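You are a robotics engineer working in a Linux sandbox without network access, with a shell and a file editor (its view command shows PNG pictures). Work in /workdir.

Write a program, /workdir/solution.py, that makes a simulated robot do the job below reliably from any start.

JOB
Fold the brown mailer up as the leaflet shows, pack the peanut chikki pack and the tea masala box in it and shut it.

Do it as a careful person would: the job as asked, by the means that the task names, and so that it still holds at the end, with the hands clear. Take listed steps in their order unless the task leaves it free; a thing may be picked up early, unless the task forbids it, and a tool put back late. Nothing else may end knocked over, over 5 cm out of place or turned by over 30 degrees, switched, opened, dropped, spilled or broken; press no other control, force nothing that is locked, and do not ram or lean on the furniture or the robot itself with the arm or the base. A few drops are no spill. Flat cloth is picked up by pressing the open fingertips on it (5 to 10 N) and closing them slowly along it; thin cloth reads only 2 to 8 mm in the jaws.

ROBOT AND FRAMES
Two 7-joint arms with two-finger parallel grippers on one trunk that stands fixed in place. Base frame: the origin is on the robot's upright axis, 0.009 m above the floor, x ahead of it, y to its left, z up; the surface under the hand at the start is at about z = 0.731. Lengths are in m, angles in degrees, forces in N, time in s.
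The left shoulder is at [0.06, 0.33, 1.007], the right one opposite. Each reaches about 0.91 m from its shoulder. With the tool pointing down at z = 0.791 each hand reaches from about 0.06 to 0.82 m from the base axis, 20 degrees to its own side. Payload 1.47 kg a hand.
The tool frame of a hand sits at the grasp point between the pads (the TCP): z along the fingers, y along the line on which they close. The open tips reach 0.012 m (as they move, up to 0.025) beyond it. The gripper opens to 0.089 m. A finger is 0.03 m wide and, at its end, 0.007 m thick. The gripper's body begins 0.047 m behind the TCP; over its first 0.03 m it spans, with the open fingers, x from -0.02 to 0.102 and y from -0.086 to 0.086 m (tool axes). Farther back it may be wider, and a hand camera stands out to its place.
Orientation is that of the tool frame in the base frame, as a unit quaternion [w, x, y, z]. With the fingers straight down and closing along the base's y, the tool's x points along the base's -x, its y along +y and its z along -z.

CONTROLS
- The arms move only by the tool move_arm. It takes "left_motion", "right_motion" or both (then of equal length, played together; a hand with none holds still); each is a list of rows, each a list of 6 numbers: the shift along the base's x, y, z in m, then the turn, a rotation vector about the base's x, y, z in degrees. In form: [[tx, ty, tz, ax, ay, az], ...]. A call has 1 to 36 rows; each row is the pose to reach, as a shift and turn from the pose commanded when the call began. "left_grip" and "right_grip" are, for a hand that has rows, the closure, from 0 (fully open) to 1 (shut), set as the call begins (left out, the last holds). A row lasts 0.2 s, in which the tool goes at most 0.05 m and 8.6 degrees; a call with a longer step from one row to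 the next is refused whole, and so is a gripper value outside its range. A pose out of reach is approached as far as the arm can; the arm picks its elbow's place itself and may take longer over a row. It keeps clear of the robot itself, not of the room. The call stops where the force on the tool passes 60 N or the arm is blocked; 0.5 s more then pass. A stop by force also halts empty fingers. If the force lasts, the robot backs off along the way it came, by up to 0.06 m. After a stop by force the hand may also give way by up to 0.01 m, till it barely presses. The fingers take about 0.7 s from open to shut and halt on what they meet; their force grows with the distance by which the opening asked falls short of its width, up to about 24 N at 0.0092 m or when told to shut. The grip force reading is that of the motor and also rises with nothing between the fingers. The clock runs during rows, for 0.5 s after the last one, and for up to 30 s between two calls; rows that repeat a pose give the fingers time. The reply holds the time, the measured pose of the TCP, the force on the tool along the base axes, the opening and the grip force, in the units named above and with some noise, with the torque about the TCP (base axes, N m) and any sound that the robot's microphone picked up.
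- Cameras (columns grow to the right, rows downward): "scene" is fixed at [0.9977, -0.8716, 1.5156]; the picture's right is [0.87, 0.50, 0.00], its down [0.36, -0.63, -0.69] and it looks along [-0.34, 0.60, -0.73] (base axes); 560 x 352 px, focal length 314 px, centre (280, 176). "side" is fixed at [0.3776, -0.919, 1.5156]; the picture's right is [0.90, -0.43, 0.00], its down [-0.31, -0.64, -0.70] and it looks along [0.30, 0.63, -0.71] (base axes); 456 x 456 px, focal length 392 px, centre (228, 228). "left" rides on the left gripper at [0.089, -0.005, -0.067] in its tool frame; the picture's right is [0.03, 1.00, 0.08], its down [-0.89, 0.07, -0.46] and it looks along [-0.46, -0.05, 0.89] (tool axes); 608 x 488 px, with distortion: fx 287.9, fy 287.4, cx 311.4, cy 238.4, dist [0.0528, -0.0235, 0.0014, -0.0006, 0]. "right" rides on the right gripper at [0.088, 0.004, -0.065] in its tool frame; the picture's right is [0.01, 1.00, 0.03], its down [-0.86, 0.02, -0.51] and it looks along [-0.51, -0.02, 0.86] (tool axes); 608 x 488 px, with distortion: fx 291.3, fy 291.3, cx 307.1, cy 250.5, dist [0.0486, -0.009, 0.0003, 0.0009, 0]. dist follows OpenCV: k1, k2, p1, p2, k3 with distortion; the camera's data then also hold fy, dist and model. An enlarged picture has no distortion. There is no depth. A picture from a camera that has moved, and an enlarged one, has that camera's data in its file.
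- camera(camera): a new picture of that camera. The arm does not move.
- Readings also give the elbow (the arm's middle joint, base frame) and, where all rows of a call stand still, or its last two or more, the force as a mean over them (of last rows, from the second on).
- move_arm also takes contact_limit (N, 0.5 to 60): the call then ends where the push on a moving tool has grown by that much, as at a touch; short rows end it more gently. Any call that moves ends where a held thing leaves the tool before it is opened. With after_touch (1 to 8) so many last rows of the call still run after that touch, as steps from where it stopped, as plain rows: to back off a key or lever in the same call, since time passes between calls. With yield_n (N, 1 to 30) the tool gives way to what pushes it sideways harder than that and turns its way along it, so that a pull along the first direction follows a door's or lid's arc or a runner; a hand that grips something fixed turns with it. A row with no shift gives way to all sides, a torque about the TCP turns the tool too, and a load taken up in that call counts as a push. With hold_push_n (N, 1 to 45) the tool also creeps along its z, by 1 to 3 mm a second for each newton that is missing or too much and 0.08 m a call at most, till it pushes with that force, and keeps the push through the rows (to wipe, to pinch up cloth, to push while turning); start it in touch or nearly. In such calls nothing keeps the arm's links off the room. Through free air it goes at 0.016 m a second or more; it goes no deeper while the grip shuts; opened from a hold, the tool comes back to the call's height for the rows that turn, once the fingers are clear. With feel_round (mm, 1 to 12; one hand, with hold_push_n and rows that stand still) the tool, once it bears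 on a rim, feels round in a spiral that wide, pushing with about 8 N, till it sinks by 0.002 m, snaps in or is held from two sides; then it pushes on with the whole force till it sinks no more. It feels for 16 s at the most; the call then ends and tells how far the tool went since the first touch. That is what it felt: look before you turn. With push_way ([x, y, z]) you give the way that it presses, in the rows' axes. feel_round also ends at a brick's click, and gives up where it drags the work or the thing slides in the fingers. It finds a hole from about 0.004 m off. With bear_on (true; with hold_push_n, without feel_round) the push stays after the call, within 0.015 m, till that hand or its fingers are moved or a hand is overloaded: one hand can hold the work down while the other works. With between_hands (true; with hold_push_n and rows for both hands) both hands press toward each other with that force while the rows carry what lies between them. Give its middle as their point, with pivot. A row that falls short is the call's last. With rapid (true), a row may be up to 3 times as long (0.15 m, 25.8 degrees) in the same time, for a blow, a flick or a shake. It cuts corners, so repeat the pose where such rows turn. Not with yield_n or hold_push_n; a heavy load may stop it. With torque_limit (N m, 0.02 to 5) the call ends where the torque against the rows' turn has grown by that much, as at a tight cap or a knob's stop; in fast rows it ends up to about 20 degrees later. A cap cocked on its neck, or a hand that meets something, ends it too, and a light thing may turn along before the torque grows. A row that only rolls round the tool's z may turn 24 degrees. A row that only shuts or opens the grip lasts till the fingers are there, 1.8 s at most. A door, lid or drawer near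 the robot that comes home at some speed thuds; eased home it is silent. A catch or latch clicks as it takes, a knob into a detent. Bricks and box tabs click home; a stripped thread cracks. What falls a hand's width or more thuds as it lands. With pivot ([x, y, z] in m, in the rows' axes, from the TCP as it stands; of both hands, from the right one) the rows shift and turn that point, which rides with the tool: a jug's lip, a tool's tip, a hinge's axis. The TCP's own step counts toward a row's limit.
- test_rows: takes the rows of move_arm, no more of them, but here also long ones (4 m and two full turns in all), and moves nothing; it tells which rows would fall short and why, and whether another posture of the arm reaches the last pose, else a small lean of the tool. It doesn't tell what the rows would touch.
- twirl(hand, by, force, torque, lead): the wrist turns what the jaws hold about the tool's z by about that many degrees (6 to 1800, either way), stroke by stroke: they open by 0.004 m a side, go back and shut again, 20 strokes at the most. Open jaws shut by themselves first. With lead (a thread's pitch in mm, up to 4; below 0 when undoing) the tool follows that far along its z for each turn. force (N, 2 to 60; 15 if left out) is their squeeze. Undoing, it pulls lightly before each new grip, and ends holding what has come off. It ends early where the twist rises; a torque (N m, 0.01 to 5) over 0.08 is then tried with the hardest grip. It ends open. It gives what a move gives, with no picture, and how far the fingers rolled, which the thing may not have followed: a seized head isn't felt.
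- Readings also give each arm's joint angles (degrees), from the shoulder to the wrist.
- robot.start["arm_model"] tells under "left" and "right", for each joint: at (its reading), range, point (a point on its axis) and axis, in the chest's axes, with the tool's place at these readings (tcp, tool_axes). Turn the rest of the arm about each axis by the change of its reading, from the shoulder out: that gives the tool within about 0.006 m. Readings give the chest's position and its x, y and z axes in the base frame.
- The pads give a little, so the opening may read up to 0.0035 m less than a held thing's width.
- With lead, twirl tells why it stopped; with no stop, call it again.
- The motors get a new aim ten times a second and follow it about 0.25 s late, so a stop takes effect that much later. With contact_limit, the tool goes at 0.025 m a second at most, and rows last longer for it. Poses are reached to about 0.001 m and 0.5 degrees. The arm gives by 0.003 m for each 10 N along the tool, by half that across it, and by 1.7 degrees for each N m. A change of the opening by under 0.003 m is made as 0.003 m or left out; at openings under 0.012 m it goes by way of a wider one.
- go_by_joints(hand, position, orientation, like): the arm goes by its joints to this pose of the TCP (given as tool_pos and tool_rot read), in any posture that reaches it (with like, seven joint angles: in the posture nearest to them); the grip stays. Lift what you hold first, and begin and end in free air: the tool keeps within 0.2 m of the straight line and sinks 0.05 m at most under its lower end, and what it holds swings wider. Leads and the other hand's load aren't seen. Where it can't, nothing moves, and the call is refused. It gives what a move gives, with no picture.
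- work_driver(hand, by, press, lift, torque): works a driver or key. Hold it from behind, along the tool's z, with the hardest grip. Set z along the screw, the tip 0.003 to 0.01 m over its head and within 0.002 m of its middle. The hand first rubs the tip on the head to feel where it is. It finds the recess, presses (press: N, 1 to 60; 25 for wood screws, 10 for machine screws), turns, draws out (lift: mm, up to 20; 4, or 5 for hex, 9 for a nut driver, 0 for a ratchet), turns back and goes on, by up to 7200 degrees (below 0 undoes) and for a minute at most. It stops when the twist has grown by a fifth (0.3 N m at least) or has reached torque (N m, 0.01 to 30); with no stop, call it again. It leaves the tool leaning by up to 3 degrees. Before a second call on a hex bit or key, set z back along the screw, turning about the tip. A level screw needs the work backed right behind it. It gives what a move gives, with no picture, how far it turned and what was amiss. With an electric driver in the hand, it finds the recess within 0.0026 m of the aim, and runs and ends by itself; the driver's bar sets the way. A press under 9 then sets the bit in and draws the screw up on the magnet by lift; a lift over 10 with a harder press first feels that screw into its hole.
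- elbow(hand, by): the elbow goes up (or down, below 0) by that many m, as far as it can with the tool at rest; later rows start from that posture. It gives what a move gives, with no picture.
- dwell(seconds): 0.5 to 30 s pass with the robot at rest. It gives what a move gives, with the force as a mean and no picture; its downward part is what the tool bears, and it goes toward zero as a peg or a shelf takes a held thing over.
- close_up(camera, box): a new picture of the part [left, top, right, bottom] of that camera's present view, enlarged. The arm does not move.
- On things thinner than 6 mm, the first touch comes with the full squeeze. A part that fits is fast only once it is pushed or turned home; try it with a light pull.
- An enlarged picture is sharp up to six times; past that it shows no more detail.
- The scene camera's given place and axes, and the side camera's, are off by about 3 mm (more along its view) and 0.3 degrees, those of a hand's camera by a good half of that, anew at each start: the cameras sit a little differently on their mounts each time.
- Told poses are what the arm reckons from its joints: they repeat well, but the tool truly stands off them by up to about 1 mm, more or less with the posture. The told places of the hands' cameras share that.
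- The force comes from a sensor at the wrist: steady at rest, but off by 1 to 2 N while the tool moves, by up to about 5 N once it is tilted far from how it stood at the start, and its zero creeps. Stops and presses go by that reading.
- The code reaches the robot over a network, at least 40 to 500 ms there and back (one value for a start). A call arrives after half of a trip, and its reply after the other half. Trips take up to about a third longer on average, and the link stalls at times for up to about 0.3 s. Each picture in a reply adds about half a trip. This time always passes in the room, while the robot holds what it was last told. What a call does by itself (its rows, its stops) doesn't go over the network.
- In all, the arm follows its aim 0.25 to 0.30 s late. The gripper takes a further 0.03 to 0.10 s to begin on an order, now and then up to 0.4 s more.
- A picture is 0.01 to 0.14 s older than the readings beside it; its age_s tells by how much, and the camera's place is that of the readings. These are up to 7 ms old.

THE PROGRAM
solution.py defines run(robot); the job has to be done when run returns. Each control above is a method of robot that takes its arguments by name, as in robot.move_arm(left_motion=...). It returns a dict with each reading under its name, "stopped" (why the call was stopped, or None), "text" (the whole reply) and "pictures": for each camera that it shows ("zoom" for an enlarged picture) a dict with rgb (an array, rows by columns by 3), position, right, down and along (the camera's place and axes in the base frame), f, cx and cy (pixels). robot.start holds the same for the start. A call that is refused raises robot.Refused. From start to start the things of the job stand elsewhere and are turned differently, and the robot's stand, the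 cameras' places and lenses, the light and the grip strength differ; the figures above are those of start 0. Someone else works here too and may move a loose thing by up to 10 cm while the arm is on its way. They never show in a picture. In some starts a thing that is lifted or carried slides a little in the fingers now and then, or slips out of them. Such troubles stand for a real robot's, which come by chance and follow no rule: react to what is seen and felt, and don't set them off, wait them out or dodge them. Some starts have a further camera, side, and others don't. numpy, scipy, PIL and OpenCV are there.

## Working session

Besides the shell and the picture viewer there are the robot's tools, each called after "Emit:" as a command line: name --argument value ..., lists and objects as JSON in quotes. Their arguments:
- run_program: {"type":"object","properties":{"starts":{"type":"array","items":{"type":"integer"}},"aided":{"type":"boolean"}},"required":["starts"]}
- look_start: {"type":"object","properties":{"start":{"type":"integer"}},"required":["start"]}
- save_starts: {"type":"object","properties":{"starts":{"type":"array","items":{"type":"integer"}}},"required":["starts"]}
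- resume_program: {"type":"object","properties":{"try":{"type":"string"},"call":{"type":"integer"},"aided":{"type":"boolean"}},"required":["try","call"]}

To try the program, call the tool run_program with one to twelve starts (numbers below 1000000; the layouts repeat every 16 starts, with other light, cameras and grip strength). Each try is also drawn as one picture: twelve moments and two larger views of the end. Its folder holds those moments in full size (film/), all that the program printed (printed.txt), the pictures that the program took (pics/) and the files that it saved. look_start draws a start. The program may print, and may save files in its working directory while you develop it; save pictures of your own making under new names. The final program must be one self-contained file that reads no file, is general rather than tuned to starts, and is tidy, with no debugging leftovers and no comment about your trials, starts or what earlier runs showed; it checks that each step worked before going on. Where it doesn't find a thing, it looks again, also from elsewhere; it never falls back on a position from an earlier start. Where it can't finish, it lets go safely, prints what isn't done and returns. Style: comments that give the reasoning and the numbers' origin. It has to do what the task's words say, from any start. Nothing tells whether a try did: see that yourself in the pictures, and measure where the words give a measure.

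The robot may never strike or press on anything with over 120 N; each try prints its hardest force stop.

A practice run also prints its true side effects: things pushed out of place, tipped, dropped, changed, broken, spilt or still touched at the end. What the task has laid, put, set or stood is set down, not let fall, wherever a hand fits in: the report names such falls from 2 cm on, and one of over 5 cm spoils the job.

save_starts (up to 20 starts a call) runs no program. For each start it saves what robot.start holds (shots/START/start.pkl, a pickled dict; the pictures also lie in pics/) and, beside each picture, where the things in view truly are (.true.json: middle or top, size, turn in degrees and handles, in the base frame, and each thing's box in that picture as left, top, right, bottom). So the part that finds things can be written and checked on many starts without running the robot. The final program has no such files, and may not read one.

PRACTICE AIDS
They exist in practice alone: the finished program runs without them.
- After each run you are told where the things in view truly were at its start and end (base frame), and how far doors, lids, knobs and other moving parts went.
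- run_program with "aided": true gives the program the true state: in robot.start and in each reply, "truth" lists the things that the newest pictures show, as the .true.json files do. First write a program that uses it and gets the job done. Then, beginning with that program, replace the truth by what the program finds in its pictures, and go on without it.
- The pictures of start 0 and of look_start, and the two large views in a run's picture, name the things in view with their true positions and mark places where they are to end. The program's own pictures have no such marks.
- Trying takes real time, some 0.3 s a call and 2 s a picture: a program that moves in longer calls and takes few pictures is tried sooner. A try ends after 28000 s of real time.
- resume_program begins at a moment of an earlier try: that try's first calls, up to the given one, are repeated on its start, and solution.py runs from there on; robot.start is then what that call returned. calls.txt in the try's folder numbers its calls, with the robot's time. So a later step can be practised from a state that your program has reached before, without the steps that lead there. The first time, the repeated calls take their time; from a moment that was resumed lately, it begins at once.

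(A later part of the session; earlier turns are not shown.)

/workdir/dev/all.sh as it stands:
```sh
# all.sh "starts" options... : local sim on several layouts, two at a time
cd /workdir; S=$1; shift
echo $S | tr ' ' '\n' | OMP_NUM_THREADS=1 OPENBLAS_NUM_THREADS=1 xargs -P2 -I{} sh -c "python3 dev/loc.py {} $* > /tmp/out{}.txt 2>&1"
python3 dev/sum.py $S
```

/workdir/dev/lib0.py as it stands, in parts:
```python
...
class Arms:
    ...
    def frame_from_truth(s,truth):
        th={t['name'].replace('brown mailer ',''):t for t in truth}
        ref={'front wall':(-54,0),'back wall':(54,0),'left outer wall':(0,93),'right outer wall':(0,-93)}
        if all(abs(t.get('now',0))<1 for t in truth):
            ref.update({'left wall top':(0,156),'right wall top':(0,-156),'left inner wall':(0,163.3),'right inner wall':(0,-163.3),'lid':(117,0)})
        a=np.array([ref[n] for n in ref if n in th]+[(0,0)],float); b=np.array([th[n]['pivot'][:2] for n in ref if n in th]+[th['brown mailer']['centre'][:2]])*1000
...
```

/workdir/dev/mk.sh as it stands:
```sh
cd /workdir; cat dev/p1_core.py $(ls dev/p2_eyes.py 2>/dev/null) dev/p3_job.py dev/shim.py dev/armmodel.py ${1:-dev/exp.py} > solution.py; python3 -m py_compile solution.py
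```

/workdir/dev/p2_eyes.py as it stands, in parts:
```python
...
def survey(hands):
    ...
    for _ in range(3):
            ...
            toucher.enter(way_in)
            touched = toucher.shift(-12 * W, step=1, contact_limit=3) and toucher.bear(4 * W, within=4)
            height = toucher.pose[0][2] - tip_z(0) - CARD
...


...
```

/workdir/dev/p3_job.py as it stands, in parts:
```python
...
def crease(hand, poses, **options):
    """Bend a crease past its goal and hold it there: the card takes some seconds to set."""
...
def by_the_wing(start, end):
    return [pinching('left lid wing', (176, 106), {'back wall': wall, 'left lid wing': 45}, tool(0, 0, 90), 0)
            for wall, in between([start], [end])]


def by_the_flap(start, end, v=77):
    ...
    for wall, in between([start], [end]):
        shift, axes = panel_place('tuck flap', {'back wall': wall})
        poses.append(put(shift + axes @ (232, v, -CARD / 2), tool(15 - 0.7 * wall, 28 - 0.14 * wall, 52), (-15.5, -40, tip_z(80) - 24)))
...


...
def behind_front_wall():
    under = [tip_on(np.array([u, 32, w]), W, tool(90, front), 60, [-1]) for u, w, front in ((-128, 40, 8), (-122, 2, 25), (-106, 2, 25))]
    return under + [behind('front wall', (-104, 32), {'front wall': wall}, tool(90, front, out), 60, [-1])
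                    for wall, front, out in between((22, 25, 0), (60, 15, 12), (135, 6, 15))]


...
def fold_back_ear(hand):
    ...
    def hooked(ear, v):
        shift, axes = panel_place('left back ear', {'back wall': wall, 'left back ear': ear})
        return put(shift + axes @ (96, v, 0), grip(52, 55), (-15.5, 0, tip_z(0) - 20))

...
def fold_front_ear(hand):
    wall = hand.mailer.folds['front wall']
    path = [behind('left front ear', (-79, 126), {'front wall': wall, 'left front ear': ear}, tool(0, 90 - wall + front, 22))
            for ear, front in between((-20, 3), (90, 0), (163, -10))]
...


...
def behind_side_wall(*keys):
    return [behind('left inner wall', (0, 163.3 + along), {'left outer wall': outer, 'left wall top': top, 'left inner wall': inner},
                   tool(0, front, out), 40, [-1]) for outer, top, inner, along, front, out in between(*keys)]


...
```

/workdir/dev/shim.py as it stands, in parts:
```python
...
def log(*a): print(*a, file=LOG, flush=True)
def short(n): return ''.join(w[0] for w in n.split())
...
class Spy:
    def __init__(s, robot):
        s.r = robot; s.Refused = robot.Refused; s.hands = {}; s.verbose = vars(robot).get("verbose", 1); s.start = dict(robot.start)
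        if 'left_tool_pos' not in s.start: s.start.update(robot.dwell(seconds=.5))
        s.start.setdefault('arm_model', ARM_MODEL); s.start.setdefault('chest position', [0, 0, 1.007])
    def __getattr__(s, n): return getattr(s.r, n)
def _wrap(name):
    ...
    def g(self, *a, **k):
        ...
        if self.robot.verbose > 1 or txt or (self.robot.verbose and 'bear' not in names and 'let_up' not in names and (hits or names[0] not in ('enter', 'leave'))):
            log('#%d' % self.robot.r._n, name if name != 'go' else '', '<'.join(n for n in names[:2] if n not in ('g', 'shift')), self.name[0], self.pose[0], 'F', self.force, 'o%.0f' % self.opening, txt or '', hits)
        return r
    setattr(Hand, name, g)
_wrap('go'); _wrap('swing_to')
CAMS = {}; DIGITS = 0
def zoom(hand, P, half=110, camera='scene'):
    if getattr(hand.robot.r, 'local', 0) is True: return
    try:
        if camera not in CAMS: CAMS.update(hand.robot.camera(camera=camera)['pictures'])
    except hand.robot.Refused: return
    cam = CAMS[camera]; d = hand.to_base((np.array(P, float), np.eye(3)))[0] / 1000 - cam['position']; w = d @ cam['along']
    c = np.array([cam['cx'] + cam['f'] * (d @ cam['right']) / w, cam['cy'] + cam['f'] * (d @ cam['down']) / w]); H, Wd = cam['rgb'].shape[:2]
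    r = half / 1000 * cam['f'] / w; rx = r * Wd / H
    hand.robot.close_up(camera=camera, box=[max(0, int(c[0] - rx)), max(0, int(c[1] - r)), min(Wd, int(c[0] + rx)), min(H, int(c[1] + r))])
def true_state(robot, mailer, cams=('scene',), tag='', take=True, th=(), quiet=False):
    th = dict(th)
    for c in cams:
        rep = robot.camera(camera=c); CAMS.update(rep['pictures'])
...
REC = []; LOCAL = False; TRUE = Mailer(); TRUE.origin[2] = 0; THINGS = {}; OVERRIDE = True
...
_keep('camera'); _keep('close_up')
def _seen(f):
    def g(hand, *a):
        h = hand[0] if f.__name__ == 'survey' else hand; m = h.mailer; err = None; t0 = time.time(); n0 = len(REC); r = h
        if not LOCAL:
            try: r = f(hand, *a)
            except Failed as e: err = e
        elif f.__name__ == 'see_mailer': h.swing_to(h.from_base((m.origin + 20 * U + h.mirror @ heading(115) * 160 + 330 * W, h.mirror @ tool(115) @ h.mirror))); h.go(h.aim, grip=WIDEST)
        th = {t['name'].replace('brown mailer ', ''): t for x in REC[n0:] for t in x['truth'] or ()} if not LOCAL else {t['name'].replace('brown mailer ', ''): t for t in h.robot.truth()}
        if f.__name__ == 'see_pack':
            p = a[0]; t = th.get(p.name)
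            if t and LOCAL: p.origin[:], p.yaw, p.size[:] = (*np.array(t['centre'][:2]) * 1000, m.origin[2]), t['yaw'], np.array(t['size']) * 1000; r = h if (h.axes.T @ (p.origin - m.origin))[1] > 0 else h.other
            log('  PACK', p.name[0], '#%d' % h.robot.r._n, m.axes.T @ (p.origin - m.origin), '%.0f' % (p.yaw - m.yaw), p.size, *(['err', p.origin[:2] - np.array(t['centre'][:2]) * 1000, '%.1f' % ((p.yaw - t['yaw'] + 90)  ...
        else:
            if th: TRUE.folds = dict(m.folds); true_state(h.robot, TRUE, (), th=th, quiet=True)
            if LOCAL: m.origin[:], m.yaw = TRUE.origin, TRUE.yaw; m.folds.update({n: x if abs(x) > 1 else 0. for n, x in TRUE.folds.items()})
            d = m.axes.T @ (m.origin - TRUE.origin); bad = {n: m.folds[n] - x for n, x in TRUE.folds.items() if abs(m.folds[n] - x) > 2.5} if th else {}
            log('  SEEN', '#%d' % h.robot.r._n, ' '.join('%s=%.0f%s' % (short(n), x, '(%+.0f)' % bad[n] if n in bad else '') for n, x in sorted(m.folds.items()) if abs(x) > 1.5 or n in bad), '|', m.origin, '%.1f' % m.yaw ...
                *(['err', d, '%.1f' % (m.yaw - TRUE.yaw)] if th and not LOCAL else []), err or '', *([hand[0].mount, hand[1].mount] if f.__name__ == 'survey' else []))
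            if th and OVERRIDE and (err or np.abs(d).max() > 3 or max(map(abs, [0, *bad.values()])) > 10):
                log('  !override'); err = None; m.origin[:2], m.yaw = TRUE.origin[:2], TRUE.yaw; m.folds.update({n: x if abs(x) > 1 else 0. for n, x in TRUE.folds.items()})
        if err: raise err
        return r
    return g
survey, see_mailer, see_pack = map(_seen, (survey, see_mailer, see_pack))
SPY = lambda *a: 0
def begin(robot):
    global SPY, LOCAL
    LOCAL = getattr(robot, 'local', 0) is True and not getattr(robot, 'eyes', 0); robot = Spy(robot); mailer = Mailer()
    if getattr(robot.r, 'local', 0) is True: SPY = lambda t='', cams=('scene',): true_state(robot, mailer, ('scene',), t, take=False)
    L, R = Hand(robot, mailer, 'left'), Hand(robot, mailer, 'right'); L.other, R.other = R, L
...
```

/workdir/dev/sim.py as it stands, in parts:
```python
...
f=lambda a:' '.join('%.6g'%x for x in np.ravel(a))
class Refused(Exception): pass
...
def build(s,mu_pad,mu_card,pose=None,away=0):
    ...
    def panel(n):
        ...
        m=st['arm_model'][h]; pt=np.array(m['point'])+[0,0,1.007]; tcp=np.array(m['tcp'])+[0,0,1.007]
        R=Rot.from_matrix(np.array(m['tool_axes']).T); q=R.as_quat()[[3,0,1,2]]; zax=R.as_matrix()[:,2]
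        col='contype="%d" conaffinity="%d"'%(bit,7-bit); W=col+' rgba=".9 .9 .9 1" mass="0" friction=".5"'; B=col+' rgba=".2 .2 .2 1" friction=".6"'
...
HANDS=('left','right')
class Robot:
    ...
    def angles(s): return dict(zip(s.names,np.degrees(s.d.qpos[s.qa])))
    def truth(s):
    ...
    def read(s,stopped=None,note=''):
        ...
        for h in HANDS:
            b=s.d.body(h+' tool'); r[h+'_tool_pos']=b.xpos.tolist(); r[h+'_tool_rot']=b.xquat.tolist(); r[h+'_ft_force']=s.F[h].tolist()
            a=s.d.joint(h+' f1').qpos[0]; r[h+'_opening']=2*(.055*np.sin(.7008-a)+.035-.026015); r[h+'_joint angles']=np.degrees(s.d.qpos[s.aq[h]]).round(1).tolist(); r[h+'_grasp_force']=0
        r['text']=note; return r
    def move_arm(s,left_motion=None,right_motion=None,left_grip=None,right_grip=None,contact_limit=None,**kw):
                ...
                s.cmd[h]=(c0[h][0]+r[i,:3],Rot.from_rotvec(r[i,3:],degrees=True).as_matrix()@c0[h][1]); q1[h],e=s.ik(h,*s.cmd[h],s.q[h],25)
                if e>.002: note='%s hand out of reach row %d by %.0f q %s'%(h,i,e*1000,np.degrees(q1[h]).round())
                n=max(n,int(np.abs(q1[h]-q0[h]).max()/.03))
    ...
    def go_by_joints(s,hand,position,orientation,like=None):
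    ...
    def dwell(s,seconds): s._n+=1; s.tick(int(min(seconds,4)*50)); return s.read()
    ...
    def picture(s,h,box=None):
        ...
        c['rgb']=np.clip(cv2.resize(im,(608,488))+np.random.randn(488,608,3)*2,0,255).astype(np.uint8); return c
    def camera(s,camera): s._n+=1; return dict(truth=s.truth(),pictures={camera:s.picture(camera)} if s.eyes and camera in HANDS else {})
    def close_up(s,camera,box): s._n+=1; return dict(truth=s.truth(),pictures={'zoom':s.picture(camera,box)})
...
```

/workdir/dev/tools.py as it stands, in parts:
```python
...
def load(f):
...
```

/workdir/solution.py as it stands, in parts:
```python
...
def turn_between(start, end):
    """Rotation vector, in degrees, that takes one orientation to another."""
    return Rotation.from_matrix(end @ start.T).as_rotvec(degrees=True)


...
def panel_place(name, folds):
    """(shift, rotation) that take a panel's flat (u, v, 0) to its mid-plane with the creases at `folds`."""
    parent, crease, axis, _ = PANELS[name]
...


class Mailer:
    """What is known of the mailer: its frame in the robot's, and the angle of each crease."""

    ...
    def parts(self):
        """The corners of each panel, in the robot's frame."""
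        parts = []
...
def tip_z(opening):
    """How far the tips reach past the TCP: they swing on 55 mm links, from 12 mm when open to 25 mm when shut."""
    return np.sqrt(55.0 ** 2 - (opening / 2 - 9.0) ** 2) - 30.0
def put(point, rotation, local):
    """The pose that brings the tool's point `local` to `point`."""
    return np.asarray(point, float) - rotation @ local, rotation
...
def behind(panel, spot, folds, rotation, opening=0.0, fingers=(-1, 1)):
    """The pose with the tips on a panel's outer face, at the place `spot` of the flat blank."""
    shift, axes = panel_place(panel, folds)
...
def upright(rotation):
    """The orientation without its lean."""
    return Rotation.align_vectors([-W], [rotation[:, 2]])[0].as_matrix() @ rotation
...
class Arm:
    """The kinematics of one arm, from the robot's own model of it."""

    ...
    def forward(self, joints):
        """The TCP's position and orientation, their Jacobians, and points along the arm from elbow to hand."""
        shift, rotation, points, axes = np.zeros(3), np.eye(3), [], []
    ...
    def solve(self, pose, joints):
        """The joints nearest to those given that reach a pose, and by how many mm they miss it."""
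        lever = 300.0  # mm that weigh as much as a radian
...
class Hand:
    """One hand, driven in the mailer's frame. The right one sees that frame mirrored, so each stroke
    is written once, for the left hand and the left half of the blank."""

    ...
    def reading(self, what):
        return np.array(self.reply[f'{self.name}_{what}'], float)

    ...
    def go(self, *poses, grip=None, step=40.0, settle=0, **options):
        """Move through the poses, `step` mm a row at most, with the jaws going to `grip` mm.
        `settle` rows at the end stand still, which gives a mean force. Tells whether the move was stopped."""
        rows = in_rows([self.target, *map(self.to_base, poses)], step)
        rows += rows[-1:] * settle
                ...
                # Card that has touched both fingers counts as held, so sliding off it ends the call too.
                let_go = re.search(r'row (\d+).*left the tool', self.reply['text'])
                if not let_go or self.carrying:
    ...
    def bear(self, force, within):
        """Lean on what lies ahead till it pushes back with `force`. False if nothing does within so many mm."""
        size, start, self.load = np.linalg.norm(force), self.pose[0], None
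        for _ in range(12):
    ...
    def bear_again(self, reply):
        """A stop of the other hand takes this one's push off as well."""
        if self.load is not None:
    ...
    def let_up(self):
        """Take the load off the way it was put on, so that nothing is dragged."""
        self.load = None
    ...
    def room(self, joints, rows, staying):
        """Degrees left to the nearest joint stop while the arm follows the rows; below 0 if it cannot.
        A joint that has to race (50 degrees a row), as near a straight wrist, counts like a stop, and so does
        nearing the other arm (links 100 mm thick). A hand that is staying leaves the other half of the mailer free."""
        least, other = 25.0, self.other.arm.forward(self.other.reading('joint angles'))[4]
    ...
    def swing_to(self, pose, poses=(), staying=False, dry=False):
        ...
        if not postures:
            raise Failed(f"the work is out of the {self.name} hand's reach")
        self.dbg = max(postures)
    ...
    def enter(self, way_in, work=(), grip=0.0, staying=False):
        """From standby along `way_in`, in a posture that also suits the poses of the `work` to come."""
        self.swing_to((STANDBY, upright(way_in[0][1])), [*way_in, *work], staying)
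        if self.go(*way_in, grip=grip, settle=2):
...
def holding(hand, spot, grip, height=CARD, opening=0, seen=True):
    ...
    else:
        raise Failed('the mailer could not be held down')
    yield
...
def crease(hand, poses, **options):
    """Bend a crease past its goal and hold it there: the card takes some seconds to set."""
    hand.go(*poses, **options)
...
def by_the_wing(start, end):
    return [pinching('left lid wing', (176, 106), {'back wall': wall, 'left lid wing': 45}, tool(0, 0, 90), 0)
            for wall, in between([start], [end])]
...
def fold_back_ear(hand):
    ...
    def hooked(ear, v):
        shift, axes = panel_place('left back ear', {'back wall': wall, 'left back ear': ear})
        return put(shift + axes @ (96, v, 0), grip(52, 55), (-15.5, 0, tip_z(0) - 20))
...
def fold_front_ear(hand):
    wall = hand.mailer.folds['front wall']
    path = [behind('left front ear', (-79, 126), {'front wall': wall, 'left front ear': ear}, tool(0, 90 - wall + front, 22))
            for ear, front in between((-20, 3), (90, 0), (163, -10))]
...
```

```bash
cd /workdir && mkdir -p dev/old && cp dev/p1_core.py dev/p2_eyes.py dev/p3_job.py dev/shim.py dev/exp.py dev/old/ && cat > dev/p1_core.py <<'EOF'
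"""Fold the brown mailer, pack the peanut chikki pack and the tea masala box in it, and shut it.

The order is the leaflet's: back and front wall, their ears, the side walls rolled in over the ears till their
tabs click into the base, and after the packing the lid's flap, its wings and the lid. One hand holds the mailer
while the other one folds. The card keeps only about 0.6 of a bend beyond its first 20 degrees, so each crease is
bent well past its goal. A hand camera measures the result of each step, and what has not worked is done again.

Lengths are in mm, angles in degrees, forces in N. Strokes are written in the mailer's frame: its origin is on the
table under the middle of the base, u points toward the lid, v to the left and w up.
"""
import re
from contextlib import contextmanager, suppress
from itertools import product

import cv2
import numpy as np
from scipy.ndimage import map_coordinates
from scipy.optimize import least_squares
from scipy.spatial.transform import Rotation

U, V, W = np.eye(3)


class Failed(Exception):
    """A step did not work."""


def sin(degrees):
    return np.sin(np.radians(degrees))


def cos(degrees):
    return np.cos(np.radians(degrees))


def heading(degrees):
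    return np.array([cos(degrees), sin(degrees), 0.0])


def turn(axis, degrees):
    return cv2.Rodrigues(np.asarray(axis, float) * np.radians(degrees))[0]


def turn_between(start, end):
    """Rotation vector, in degrees, that takes one orientation to another."""
    return Rotation.from_matrix(end @ start.T).as_rotvec(degrees=True)


def between(*keys, every=8.0):
    """The keys (numbers or tuples) with more filled in, so that no number changes by more than `every`."""
    keys = np.array(keys, float)
    filled = [keys[0]]
    for a, b in zip(keys, keys[1:]):
        filled += list(np.linspace(a, b, int(np.ceil(np.abs(b - a).max() / every)) + 1)[1:])
    return filled


def grid(*values):
    """All points with the given values of x, y and z; two of each give the corners of a box."""
    return np.stack(np.meshgrid(*values), -1).reshape(-1, 3).astype(float)


# ---------------------------------------------------------------- the things

# Colours are told by weighted sums of log red, green and blue, taken against the grey table, which cancels
# light and colour cast. In warmth, card is about 0.7 over the table and the orange pack 1.4 to 2.6;
# in green, the tea box is 0.25 to 0.6 over it and card 0.2 under it.
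WARM, GREEN = np.array([2.0, -1.0, -1.0]), np.array([-1.0, 1.0, 0.0])

MIDDLE = (570.0, 0.0, 735.0)  # where both arms work best, at the table's nominal height; the search begins there
PACK = (86.0, 44.0, 19.0)  # rough size of either pack, till it is measured
CARD = 3.0  # thickness
RIDGE = 66.3  # height of a finished side wall


def rectangle(u0, u1, v0, v1):
    return [(u0, v0), (u1, v0), (u1, v1), (u0, v1)]


def blank_panels():
    """The die-cut of this mailer, as measured on the flat blank; the survey checks it against the pictures.
    Gives name: (parent, a point of the crease, the crease's axis, outline)."""
    flap = [(221, -77), (260, -77), (272, -71), (278, -58), (278, 58), (272, 71), (260, 77), (221, 77)]
    ear = [(57, 90), (114.5, 90), (113, 115), (99.5, 139.5), (61, 139.5), (57, 135.5)]
    wing = [(119.5, 81), (215, 81), (197, 136), (163, 136), (144, 123), (128, 106), (121, 92)]
    panels = {
        'base': (None, None, None, rectangle(-54, 54, -93, 93)),
        'front wall': ('base', (-54, 0), V, rectangle(-117, -54, -90, 90)),
        'back wall': ('base', (54, 0), -V, rectangle(54, 117, -90, 90)),
        'lid': ('back wall', (117, 0), -V, rectangle(117, 221, -81, 81)),
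        'tuck flap': ('lid', (221, 0), -V, flap),
    }
    for side, s in (('left ', 1), ('right ', -1)):
        for name, parent, line, outline in (
                ('front ear', 'front wall', 90, [(-u, v) for u, v in ear]),
                ('back ear', 'back wall', 90, ear),
                ('outer wall', 'base', 93, rectangle(-55.5, 55.5, 93, 156)),
                ('wall top', side + 'outer wall', 156, rectangle(-51.5, 51.5, 156, 163.3)),
                ('inner wall', side + 'wall top', 163.3, [(-51, 163.3), (51, 163.3), (48, 223.5), (-48, 223.5)]),
                ('lid wing', 'lid', 81, wing)):
            panels[side + name] = (parent, (0, s * line), s * U, [(u, s * v) for u, v in outline])
    return panels


PANELS = blank_panels()


def panel_place(name, folds):
    """(shift, rotation) that take a panel's flat (u, v, 0) to its mid-plane with the creases at `folds`."""
    parent, point, axis, _ = PANELS[name]
    if parent is None:
        return W * CARD / 2, np.eye(3)
    shift, rotation = panel_place(parent, folds)
    folded = rotation @ turn(axis, folds.get(name, 0.0))
    return shift + (rotation - folded) @ (*point, 0.0), folded


class Pack:
    """What is known of a pack: the middle of its underside (None till it is seen), its heading and its size."""

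    def __init__(self, name, tint, thresholds):
        self.name, self.tint, self.thresholds, self.threshold = name, tint, thresholds, thresholds[0]
        self.origin, self.yaw, self.size = None, 0.0, np.array(PACK)

    def parts(self):
        """Its corners, in the robot's frame."""
        return [self.origin + grid((-0.5, 0.5), (-0.5, 0.5), (0, 1)) * self.size @ turn(W, self.yaw).T]


class Mailer:
    """What is known of the mailer: its frame in the robot's, and the angle of each crease."""

    tint, threshold = WARM, 0.33

    def __init__(self):
        self.origin, self.yaw, self.squared = np.array(MIDDLE), 0.0, False
        self.folds = {name: 0.0 for name in PANELS if name != 'base'}

    @property
    def axes(self):
        return turn(W, self.yaw)

    def parts(self):
        """The corners of each panel, in the robot's frame."""
        parts = []
        for name, (*_, outline) in PANELS.items():
            shift, rotation = panel_place(name, self.folds)
            corners = np.array([(u, v, w) for u, v in outline for w in (-CARD / 2, CARD / 2)])
            parts.append(self.origin + (shift + corners @ rotation.T) @ self.axes.T)
        return parts

    def raised(self, name):
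        """Whether the panel has left the table."""
        return name != 'base' and (self.folds[name] != 0 or self.raised(PANELS[name][0]))


# ---------------------------------------------------------------- poses: (position of the TCP, rotation matrix)

def tool(camera, front=0.0, out=0.0):
    """Fingers down with the hand's camera toward the heading `camera`; then the hand leans to the front and out."""
    return turn(U, -out) @ turn(V, -front) @ turn(W, camera) @ np.diag([1.0, -1.0, -1.0])


def upright(rotation):
    """The orientation without its lean."""
    return Rotation.align_vectors([-W], [rotation[:, 2]])[0].as_matrix() @ rotation


def tip_z(opening):
    """How far the tips reach past the TCP: they swing on 55 mm links, from 12 mm when open to 25 mm when shut."""
    return np.sqrt(55.0 ** 2 - (opening / 2 - 9.0) ** 2) - 30.0


def put(point, rotation, local):
    """The pose that brings the tool's point `local` to `point`."""
    return np.asarray(point, float) - rotation @ local, rotation


def moved(pose, by):
    return pose[0] + np.asarray(by, float), pose[1]


def tips_at(point, rotation, opening=0.0):
    """The pose with `point` midway between the fingertips."""
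    return put(point, rotation, (0.0, 0.0, tip_z(opening)))


def tip_on(point, rotation, opening=0.0, fingers=(-1, 1), normal=W):
    """The pose in which those fingers (by the sign of their tool y) just touch a face at `point`.
    A tip is 30 mm wide with cut corners, and 6 mm thick with a 13 mm rib that begins 9 mm up."""
    corners = np.array([(s * x, finger * (opening / 2 + y), tip_z(opening) - up)
                        for x, y, up in ((12, 0, 0), (12, 6, 0), (15, 0, 3), (15, 6, 3), (5, 13, 9))
                        for s in (-1, 1) for finger in fingers])
    middle = np.array([0.0, np.mean(fingers) * (opening / 2 + 3), tip_z(opening)])
    standoff = ((middle - corners) @ rotation.T @ normal).max()
    return put(point + standoff * normal, rotation, middle)


def behind(panel, spot, folds, rotation, opening=0.0, fingers=(-1, 1)):
    """The pose with the tips on a panel's outer face, at the place `spot` of the flat blank."""
    shift, axes = panel_place(panel, folds)
    return tip_on(shift + axes @ (*spot, -CARD / 2), rotation, opening, fingers, -axes[:, 2])


def pinching(panel, spot, folds, flat):
    """The pose with the shut tips on a panel at `spot`. On the flat blank the tool would stand at `flat`."""
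    shift, axes = panel_place(panel, folds)
    return tips_at(shift + axes @ (*spot, 0.0), axes @ flat)


def in_rows(poses, step):
    """The way from the first pose through the others, cut into rows that the robot takes (under 8.6 degrees)."""
    rows = []
    for (start, start_rotation), (end, end_rotation) in zip(poses, poses[1:]):
        twist = turn_between(start_rotation, end_rotation)
        count = int(np.ceil(max(np.linalg.norm(end - start) / step, np.linalg.norm(twist) / 8.2, 1.0)))
        rows += [(start + (end - start) * part, turn(twist, part) @ start_rotation)
                 for part in np.arange(1, count + 1) / count]
    return rows


# ---------------------------------------------------------------- the arms

WIDEST = 88.9
STANDBY = np.array([-130.0, 260.0, 230.0])  # in front of and beside the mailer, as high as its open lid


class Arm:
    """The kinematics of one arm, from the robot's own model of it."""

    def __init__(self, model, chest):
        self.at = np.array(model['at'])
        self.low, self.high = np.array(model['range']).T
        self.points = np.array(model['point']) * 1000 + chest
        self.axes = np.array(model['axis']) / np.linalg.norm(model['axis'], axis=1)[:, None]
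        self.tcp = np.array(model['tcp']) * 1000 + chest
        self.tool = Rotation.from_matrix(np.array(model['tool_axes']).T).as_matrix()
        self.shoulder = self.points[1]

    def forward(self, joints):
        """The TCP's position and orientation, their Jacobians, and points along the arm from elbow to hand."""
        shift, rotation, points, axes = np.zeros(3), np.eye(3), [], []
        for point, axis, angle in zip(self.points, self.axes, joints - self.at):
            points.append(shift + rotation @ point)
            axes.append(rotation @ axis)
            rotation = rotation @ turn(axis, angle)
            shift = points[-1] - rotation @ point
        tcp = shift + rotation @ self.tcp
        rotation = rotation @ self.tool
        limb = np.vstack([np.linspace(points[3], points[5], 6), tcp - np.outer((220, 160, 100), rotation[:, 2])])
        return tcp, rotation, np.cross(axes, tcp - points).T, np.transpose(axes), limb

    def solve(self, pose, joints):
        """The joints nearest to those given that reach a pose, and by how many mm they miss it."""
        lever = 300.0  # mm that weigh as much as a radian: the length of hand and wrist
        for _ in range(40):
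            position, rotation, linear, angular, _ = self.forward(joints)
            error = np.r_[(pose[0] - position) / lever, np.radians(turn_between(rotation, pose[1]))]
            if np.linalg.norm(error) * lever < 0.3:
                break
            jacobian = np.vstack([linear / lever, angular])
            step = jacobian.T @ np.linalg.solve(jacobian @ jacobian.T + 1e-3 * np.eye(6), error)
            joints = np.clip(joints + np.degrees(step) * min(1, 0.3 / np.abs(step).max()), self.low, self.high)
        return joints, np.linalg.norm(error) * lever


class Hand:
    """One hand, driven in the mailer's frame. The right one sees that frame mirrored, so each stroke
    is written once, for the left hand and the left half of the blank."""

    def __init__(self, robot, mailer, name):
        self.robot, self.mailer, self.name, self.other = robot, mailer, name, None
        self.side = 1 if name == 'left' else -1
        self.mirror = np.diag([1.0, self.side, 1.0])
        self.arm = Arm(robot.start['arm_model'][name], np.array(robot.start['chest position']) * 1000)
        self.reply = robot.start
        self.target = self.measured()  # the commanded pose, in the robot's frame
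        self.zero = np.zeros(3)  # the force sensor's reading in free air
        self.mount = np.zeros(6)  # how far the camera sits off its told place and axes
        self.load = None  # the force with which it leans on the work
        self.busy = self.carrying = False
        self.clicks = 0

    def own(self, panel):
        """The name of a left-hand panel on this hand's side."""
        return panel.replace('left', self.name)

    def reading(self, what):
        return np.array(self.reply[f'{self.name}_{what}'], float)

    def measured(self):
        return self.reading('tool_pos') * 1000, Rotation.from_quat(np.roll(self.reading('tool_rot'), -1)).as_matrix()

    @property
    def axes(self):
        return self.mailer.axes @ self.mirror

    def local(self, point):
        return (point - self.mailer.origin) @ self.axes

    def to_base(self, pose):
        return self.mailer.origin + self.axes @ pose[0], self.axes @ pose[1] @ self.mirror

    @property
    def aim(self):
        return self.local(self.target[0]), self.axes.T @ self.target[1] @ self.mirror

    @property
    def position(self):
        return self.local(self.measured()[0])

    @property
    def opening(self):
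        return float(self.reading('opening')) * 1000

    @property
    def force(self):
        return self.axes.T @ (self.reading('ft_force') - self.zero)

    def limb(self):
        return self.arm.forward(self.reading('joint angles'))[4]

    def parts(self):
        """Boxes round the fingers and knuckles (the first four), palm, camera and forearm, in the robot's frame."""
        (position, rotation), half, tip = self.measured(), self.opening / 2, tip_z(self.opening)
        boxes = [grid((-x, x), (s * (half - 2), s * y), z) for s in (-1, 1)
                 for x, y, z in ((17, half + 14, (tip - 50, tip + 2)), (10, half / 2 + 66, (-90, tip - 40)))]
        boxes += [grid((-58, 35), (-53, 53), (-170, -45)), grid((30, 115), (-20, 20), (-125, -55))]
        link = grid((-50, 50), (-50, 50), (-50, 50))
        return [position + box @ rotation.T for box in boxes] + [point + link for point in self.limb()[:7]]

    def go(self, *poses, grip=None, step=40.0, settle=0, touch=None):
        """Move through the poses, `step` mm a row at most, with the jaws going to `grip` mm.
        `settle` rows at the end stand still, which gives the jaws time and a mean force.
        With `touch` the move ends where it meets that force, and tells whether it did; other stops are failures."""
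        rows = in_rows([self.target, *map(self.to_base, poses)], step)
        rows += rows[-1:] * settle
        options = {'contact_limit': touch} if touch else {}
        if grip is not None:
            options[self.name + '_grip'] = float(np.clip(1 - grip / WIDEST, 0, 1))
        while rows:
            done, (start, start_rotation) = min(len(rows), 36), self.target
            options[self.name + '_motion'] = [
                np.r_[(position - start) / 1000, turn_between(start_rotation, rotation)].tolist()
                for position, rotation in rows[:done]]
            self.reply = self.robot.move_arm(**options)
            text, stopped = self.reply['text'], self.reply['stopped']
            self.clicks += text.count('click')
            self.target = self.measured() if stopped or 'out of reach' in text else rows[done - 1]
            if stopped:
                self.other.bear_again(self.reply)
                left_in_row = re.search(r'row (\d+).*left the tool', text)
                if not left_in_row:
                    if touch:
                        return True
                    raise Failed(f'the {self.name} hand was stopped')
                if self.carrying:
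                    self.carrying = False
                    raise Failed('the pack slipped out of the fingers')
                # Card that has touched both fingers counts as held, so sliding off it ends a call too.
                done = int(left_in_row[1]) - 1
            rows = rows[done:]
        return False

    def shift(self, by, **options):
        return self.go(moved(self.aim, by), **options)

    def pinch(self, pose, **options):
        """Shut the jaws on the card."""
        self.go(pose, grip=0, settle=3, **options)
        if not 0.3 * CARD < self.opening < 2.5 * CARD:
            raise Failed(f'the {self.name} hand missed the card')

    def give(self):
        """mm that the tips give way per newton: from the joint servos' stiffness (N m/rad) and the wrist's own."""
        _, rotation, linear, *_ = self.arm.forward(self.reading('joint angles'))
        servos = linear @ np.diag(1e-3 / np.array([1330, 1330, 880, 880, 880, 700, 700])) @ linear.T
        return self.axes.T @ (servos + rotation @ np.diag([0.17, 0.17, 0.33]) @ rotation.T) @ self.axes

    def bear(self, force, within):
        """Lean on what lies ahead till it pushes back with `force`. False if nothing does within so many mm.
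        The arm is the spring, so its aim goes as deep as it gives, and not quite along the force."""
        size, start, self.load = np.linalg.norm(force), self.position, None
        for _ in range(12):
            missing = force - self.force
            if abs(missing @ force) / size < 0.8 + 0.1 * size:
                self.load = force
                return True
            if np.linalg.norm(self.position - start) > within:
                break
            self.shift(-0.9 * self.give() @ missing, step=4, settle=2, touch=60)
        return False

    def bear_again(self, reply):
        """A stop of the other hand takes this one's push off as well."""
        if self.load is not None:
            self.reply = reply
            self.target = moved(self.measured(), -self.axes @ self.give() @ self.force)
            self.bear(self.load, within=10)

    def let_up(self):
        """Take the load off the way it was put on, so that nothing is dragged."""
        self.load = None
        self.shift(self.give() @ self.force, step=5)

    def room(self, joints, rows, staying):
        """Degrees left to the nearest joint stop while the arm follows the rows; below 0 if it cannot.
        A joint that has to race (50 degrees a row), as near a straight wrist, counts like a stop, and so does
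        nearing the other arm (links 100 mm thick). A hand that is `staying` keeps its arm on its own side."""
        least, other = 25.0, self.other.limb()
        for pose in rows:
            before = joints
            joints, miss = self.arm.solve(self.to_base(pose), before)
            limb = self.arm.forward(joints)[4]
            gap = np.linalg.norm(limb[:, None] - other, axis=2).min() - 100
            if staying:
                gap = min(gap, self.side * limb[0, 1] - 100, self.local(limb[5])[1] - 20)
            least = min(least, *(joints - self.arm.low), *(self.arm.high - joints), 50 - np.abs(joints - before).max(),
                        gap / 2, -miss if miss > 1 else least)
            if least < -30:
                break
        return least

    def posture(self, poses, staying=False):
        """(room, joints) of the posture at the first pose from which the others are best followed.
        The wrist cannot roll right round, so both ways round and several elbow swings are tried, small ones first."""
        first, rows = self.to_base(poses[0]), in_rows([poses[0], *poses], 50)
        reach = first[0] - self.arm.shoulder
        inward = -self.side * np.degrees(np.arctan2(reach[1], reach[0]))
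        postures = []
        for swing in (0, 35, -35, 70, -70):
            for roll in (-110, 0, 110):
                joints, miss = self.arm.solve(first, np.array([inward - swing, 0, swing, 110, 0, 80, roll]))
                if miss < 1:
                    room = self.room(joints, rows, staying)
                    postures.append((room - 0.1 * abs(swing), room, joints.tolist()))
            if postures and max(postures)[0] > 15:
                break
        if not postures:
            raise Failed(f"the work is out of the {self.name} hand's reach")
        return max(postures)[1:]

    def reaches(self, poses):
        return self.posture([(STANDBY, upright(poses[0][1])), *poses])[0] >= 0

    def swing_to(self, pose, then=(), staying=False):
        """Go to a pose high over the table by the joints, in a posture that suits the poses to come."""
        position, rotation = self.to_base(pose)
        goal = dict(hand=self.name, position=(position / 1000).tolist(), like=self.posture([pose, *then], staying)[1],
                    orientation=np.roll(Rotation.from_matrix(rotation).as_quat(), 1).tolist())
        try:
            self.reply = self.robot.go_by_joints(**goal)
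        except self.robot.Refused:  # too wide a swing: travel first and change posture there
            self.go((pose[0], self.aim[1]))
            self.reply = self.robot.go_by_joints(**goal)
        self.target = position, rotation
        if self.reply['stopped']:
            self.target = self.measured()
            raise Failed(f'the {self.name} arm was stopped')

    def enter(self, way_in, work=(), grip=0.0, staying=False):
        """From standby along `way_in`, in a posture that also suits the poses of the `work` to come.
        The last leg feels its way; brushing a flap takes under 8 N."""
        self.swing_to((STANDBY, upright(way_in[0][1])), [*way_in, *work], staying)
        self.busy = True
        self.go(*way_in[:-1], grip=grip, settle=2)
        self.zero = self.reading('ft_force')
        if self.go(way_in[-1], settle=2, touch=8):
            raise Failed(f'something is in the way of the {self.name} hand')

    def leave(self, *way_out):
        """Along `way_out` to standby."""
        self.load = None
        self.go(*way_out, (STANDBY, upright((way_out[-1] if way_out else self.aim)[1])))
        self.busy = False

    def back_out(self):
        """Let go from any state: set down what is carried, ease off, open, and draw back along the fingers."""
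        if self.carrying:
            self.shift(-120 * W, touch=4)
        if self.load is not None:
            self.let_up()
        self.carrying = False
        self.go(self.aim, grip=self.opening + 10, settle=2)
        position, rotation = moved(self.aim, -55 * self.aim[1][:, 2])
        self.leave((position, rotation), (np.r_[position[:2], STANDBY[2] + 40], rotation))


def let_go(hand):
    """Get both hands clear; one that holds the mailer goes last."""
    for each in sorted((hand, hand.other), key=lambda each: each.load is not None):
        for _ in range(3):
            if each.busy:
                with suppress(Failed, hand.robot.Refused):
                    each.back_out()
EOF
python3 - <<'EOF'
import pickle,numpy as np
P=[[pickle.load(open('/workdir/shots/%d/start.pkl'%s,'rb'))[h+'_tool_pos'] for h in('left','right')] for s in range(36)]
P=np.array(P); print(P.min(0),P.max(0))
EOF
grep -h "left the tool" runs/*/log.txt | cut -c1-330 | head -3
```

```text
[[ 0.2932  0.0981  0.9658]
 [ 0.3471 -0.6795  0.9652]] [[ 0.6033  0.6743  1.0907]
 [ 0.5817 -0.0528  1.0846]]
#52  prise<raise_front_wall l [-86.1  32.6  29.4] F [ 0.3 -0.5  0.1] o60 ['stopped in row 3 (left hand): the held thing left the tool; the commanded pose is now the measured one'] 
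#42  leave<run r [-17.3  88.5 114.4] F [ 0.1 -0.1 -0.4] o86 ['stopped in row 3 (right hand): the held thing left the tool; the commanded pose is now the measured one'] 
```

```bash
cd /workdir && cat > dev/p2_eyes.py <<'EOF'


# ---------------------------------------------------------------- seeing

LOOKOUT = 330.0  # height of a hand that looks: over the open lid and over bottles on the table


class View:
    """A picture from a hand's camera, in colours relative to the table's `grey`."""

    def __init__(self, hand, picture, grey=None):
        self.hand, self.masks = hand, {}
        self.position = np.array(picture['position']) * 1000
        self.told_axes = np.array([picture['right'], picture['down'], picture['along']]).T
        self.lens = np.array([[picture['f'], 0, picture['cx'] - 0.5],
                              [0, picture.get('fy', picture['f']), picture['cy'] - 0.5], [0, 0, 1]])
        # The 4 keeps the logarithm calm in dark places, and leaves 0 where undistorting has no data.
        rgb = cv2.undistort(picture['rgb'].astype(np.float32) + 4, self.lens, np.array(picture.get('dist', [0.0] * 5)))
        self.shape = rgb.shape[:2]
        hidden = (rgb.min(axis=2) < 3) | self.silhouette(hand.parts()[:4] + hand.other.parts())
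        self.hidden = cv2.dilate(hidden.astype(np.uint8), np.ones((9, 9)), borderValue=1) > 0
        smooth = np.maximum(cv2.GaussianBlur(rgb, (0, 0), 0.8), 1)
        if grey is None:  # the table is the least warm of the large things round the mailer
            around = self.project(hand.mailer.origin + grid(np.arange(-60, 260, 10), np.arange(-560, 570, 10), 0))
            colours = self.at(smooth, around[~self.at(self.hidden, around)])
            if len(colours) < 20:
                raise Failed('the table is not in view')
            warmth = np.log(colours) @ WARM
            grey = np.median(colours[np.abs(warmth - np.sort(warmth)[len(warmth) // 5]) < 0.12], axis=0)
        self.grey, self.rgb, self.logs = grey, rgb / grey, np.log(smooth / grey)

    def closer(self, thing):
        """An enlarged view of the thing."""
        pixels, size = self.project(np.vstack(thing.parts())), np.array(self.shape[::-1])
        half = size / 2 * np.clip(((np.ptp(pixels, axis=0) + 40) / size).max(), 0.25, 1)
        middle = np.clip((pixels.min(axis=0) + pixels.max(axis=0)) / 2, half, size - half)
        box = np.r_[middle - half, middle + half].astype(int).tolist()
        return View(self.hand, self.hand.robot.close_up(camera=self.hand.name, box=box)['pictures']['zoom'], self.grey)

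    def eye(self):
        """The camera's true place and axes, as far as they are known."""
        axes = self.told_axes @ turn(self.hand.mount[3:], 1)
        return self.position + axes @ self.hand.mount[:3], axes

    def project(self, points):
        place, axes = self.eye()
        local = (points - place) @ axes @ self.lens.T
        return local[..., :2] / np.maximum(local[..., 2:], 10)

    def on_plane(self, pixel, z):
        place, axes = self.eye()
        ray = axes @ np.linalg.solve(self.lens, (*pixel, 1))
        return place + ray * (z - place[2]) / min(ray[2], -0.05)

    def at(self, image, pixels):
        columns, rows = np.moveaxis(np.clip(np.rint(pixels), 0, np.array(self.shape[::-1]) - 1).astype(int), -1, 0)
        return image[rows, columns]

    def silhouette(self, parts):
        mask = np.zeros(self.shape, np.uint8)
        for part in parts:
            if ((part - self.position) @ self.told_axes[:, 2]).max() > 10:
                cv2.fillConvexPoly(mask, cv2.convexHull((self.project(part) * 8).astype(np.int32)), 1, shift=3)
        return mask > 0

    def drawn(self, thing):
        """Where the thing should show."""
        return self.silhouette(thing.parts()) & ~self.hidden

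    def coloured(self, thing):
        """The patches that have the thing's colour, with its print filled in, numbered from 1."""
        key = thing, thing.threshold
        if key not in self.masks:
            mask = (self.logs @ thing.tint > thing.threshold).astype(np.uint8)
            mask = cv2.morphologyEx(mask, cv2.MORPH_CLOSE, np.ones((3, 3))) & ~self.hidden
            rims = cv2.findContours(mask, cv2.RETR_EXTERNAL, cv2.CHAIN_APPROX_SIMPLE)[0]
            self.masks[key] = np.zeros(self.shape, np.uint8)
            for number, rim in enumerate((rim for rim in rims if cv2.contourArea(rim) > 80), 1):
                cv2.drawContours(self.masks[key], [rim], 0, number, -1)
        return self.masks[key]

    def middle(self, mask, z):
        """The point at height z under the middle of a patch."""
        moments = cv2.moments(mask.astype(np.uint8), True)
        return self.on_plane(np.array([moments['m10'], moments['m01']]) / max(moments['m00'], 1), z)

    def overlap(self, thing, seen):
        drawn = self.drawn(thing)
        return np.count_nonzero(drawn & seen) / max(np.count_nonzero(drawn | seen), 1)

    def outline(self, thing, reach):
        """Points every 3 px along the outline that the thing should have, and the picture's edge within `reach` px.
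        Gives each point's two corners and share between them, its outward normal, the edge, and how far off it is."""
        parts, rows, first = thing.parts(), [], 0
        for part in parts:
            pixels = self.project(part)
            hull = cv2.convexHull(pixels.astype(np.float32), returnPoints=False).ravel()
            for a, b in zip(hull, np.roll(hull, -1)):
                along = pixels[b] - pixels[a]
                length = np.linalg.norm(along)
                rows += [(first + a, first + b, share, *(pixels[a] + share * along), *(along[::-1] * (1, -1) / length))
                         for share in np.arange(2, length - 1, 3) / length]
            first += len(part)
        rows = np.reshape(rows, (-1, 7))
        across = rows[:, None, 3:5] + rows[:, None, 5:] * np.array([-3, 2, 4])[:, None]
        outermost = (self.at(self.silhouette(parts), across) == (True, False, False)).all(axis=1)
        rows = rows[outermost & ~self.at(self.hidden, across).any(axis=1)]
        points, normals = rows[:, 3:5], rows[:, 5:]

        # First the nearest step from the thing's colour to another, then the middle of its slope.
        steps = np.arange(-reach - 1, reach + 2)
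        inside = self.at(self.coloured(thing), points[:, None] + normals[:, None] * steps[:, None]) > 0
        distance = np.where(inside[:, :-1] & ~inside[:, 1:], np.abs(steps[1:] - 0.5), np.inf)
        off = steps[1:][distance.argmin(axis=1)] - 0.5
        near = np.arange(-3, 3.1, 0.5)
        samples = points[:, None] + normals[:, None] * (off[:, None] + near)[..., None]
        slope = np.maximum(-np.diff(map_coordinates(self.rgb @ thing.tint, samples.T[::-1], order=1).T), 1e-6) ** 2
        off += slope @ (near[1:] - 0.25) / slope.sum(axis=1)
        edges = points + normals * off[:, None]
        off[np.isinf(distance.min(axis=1)) | self.at(self.hidden, edges + 2 * normals)] = np.inf
        return rows[:, :2].astype(int), rows[:, 2:3], normals, edges, off

    def bears_out(self, thing):
        """Whether most of the thing's outline has an edge within 2 px; a right fit has 0.85 of it or more."""
        off = self.outline(thing, 3)[4]
        return np.sum(np.abs(off) < 2) > 0.7 * max(len(off), 30)


def fit(thing, views, unknowns, reaches):
    """Move the unknowns, each given as (store, key, how far it may be off), till the thing's outline lies on the
    pictures' edges. Each round seeks edges within so many px; far ones count less, as they may be others'."""
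    prior, slack = np.array([(store[key], slack) for store, key, slack in unknowns]).T

    def misses(change, outlines, reach):
        for (store, key, _), value in zip(unknowns, prior + slack * change):
            store[key] = value
        corners, all_misses = np.vstack(thing.parts()), [change]
        for view, (ends, share, normals, edges, off) in zip(views, outlines):
            points = view.project(corners[ends[:, 0]] * (1 - share) + corners[ends[:, 1]] * share)
            miss = ((points - edges) * normals).sum(axis=1)[np.isfinite(off)]
            all_misses.append(miss / np.sqrt(1 + (3 * miss / reach) ** 2))
        return np.concatenate(all_misses)

    best = np.zeros(len(unknowns))
    for pixels in reaches:
        found = [view.outline(thing, pixels) for view in views]
        best = least_squares(misses, best, args=(found, pixels), max_nfev=5).x
        misses(best, found, pixels)


def placing(thing, mm=10, degrees=5):
    return [(thing.origin, 0, mm), (thing.origin, 1, mm), (vars(thing), 'yaw', degrees)]


def find(thing, view, z, least, **choices):
    """Lay the thing, with each mix of the `choices`, on each patch of its colour within the arms' reach, and keep
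    the best match. If that shares no more than the part `least` of its area, the thing stays as it was."""
    best, state = least, dict(vars(thing))
    for choice in product(*choices.values()):
        vars(thing).update(zip(choices, choice))
        patches = view.coloured(thing)
        for number in range(1, int(patches.max()) + 1):
            seen = patches == number
            thing.origin = place = view.middle(seen, z)
            if 400 < np.linalg.norm(place[:2]) < 950 and view.overlap(thing, seen) > 0.1:
                for _ in range(3):
                    thing.origin = thing.origin + place - view.middle(view.drawn(thing), z)
                if view.overlap(thing, seen) > best:
                    best, state = view.overlap(thing, seen), dict(vars(thing))
    vars(thing).update(state)
    return best > least


def look(hand, at, camera, aside):
    """A view of the place `at`, from `aside` mm off toward the heading `camera`, between open fingers."""
    if not hand.other.busy and np.linalg.norm((hand.other.aim[0] - STANDBY)[:2]) > 60:
        hand.other.go((np.r_[STANDBY[:2], LOOKOUT], hand.other.aim[1]))
    position = at + hand.mirror @ heading(camera) * aside + LOOKOUT * W
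    reach = (position - hand.arm.shoulder) * (1, 1, 0)
    position -= reach * max(1 - 610 / np.linalg.norm(reach), 0)  # as far as an upright hand gets at that height
    hand.swing_to((hand.local(position), tool(camera - hand.side * hand.mailer.yaw)))
    if hand.opening < WIDEST - 2:
        hand.go(hand.aim, grip=WIDEST)
    return View(hand, hand.robot.camera(camera=hand.name)['pictures'][hand.name])


def find_blank(hands):
    """Find the flat blank: first in the middle of the table, then to the sides and farther back."""
    mailer = hands[0].mailer
    for offset, hand in product(((50, 0, 0), (50, 200, 0), (150, 100, 0)), hands):
        mailer.origin, mailer.yaw = np.array(MIDDLE), 0.0
        view = look(hand, mailer.origin + hand.mirror @ offset, 115, 150)
        if find(mailer, view, MIDDLE[2], 0.65, yaw=range(-180, 180, 10)):
            fit(mailer, [view], [*placing(mailer, 30, 10), (mailer.origin, 2, 15)], (24, 16, 10, 6, 3))
            if view.bears_out(mailer):
                return
    raise Failed('the flat mailer was not found')


def survey(hands):
    """Measure where the blank lies. Views from three sides also tell how each camera sits on its mount,
    and a touch gives the height, which pictures from above tell poorly."""
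    mailer, toucher = hands[0].mailer, hands[1]
    find_blank(hands)
    views = [look(hand, mailer.origin + mailer.axes @ (60, 0, 0), camera, 130).closer(mailer)
             for hand in hands for camera in (-170, 10, 115)]
    mounts = [(hand.mount, k, slack) for hand in hands for k, slack in enumerate((0.5, 0.5, 0.8, 0.05, 0.05, 0.05))]
    fit(mailer, views, [*placing(mailer), (mailer.origin, 2, 10)], (12, 8))
    fit(mailer, views, placing(mailer) + mounts, (8, 5))
    if not all(view.bears_out(mailer) for view in views):
        for hand in hands:
            hand.mount[:] = 0
        raise Failed('the views of the mailer do not agree')
    way_in = [tip_on((0, 30, CARD + w), tool(90)) for w in (97, 30, 6)]
    toucher.enter(way_in)
    if not (toucher.shift(-14 * W, step=1, touch=3) and toucher.bear(4 * W, within=4)):
        raise Failed('the mailer was not felt')
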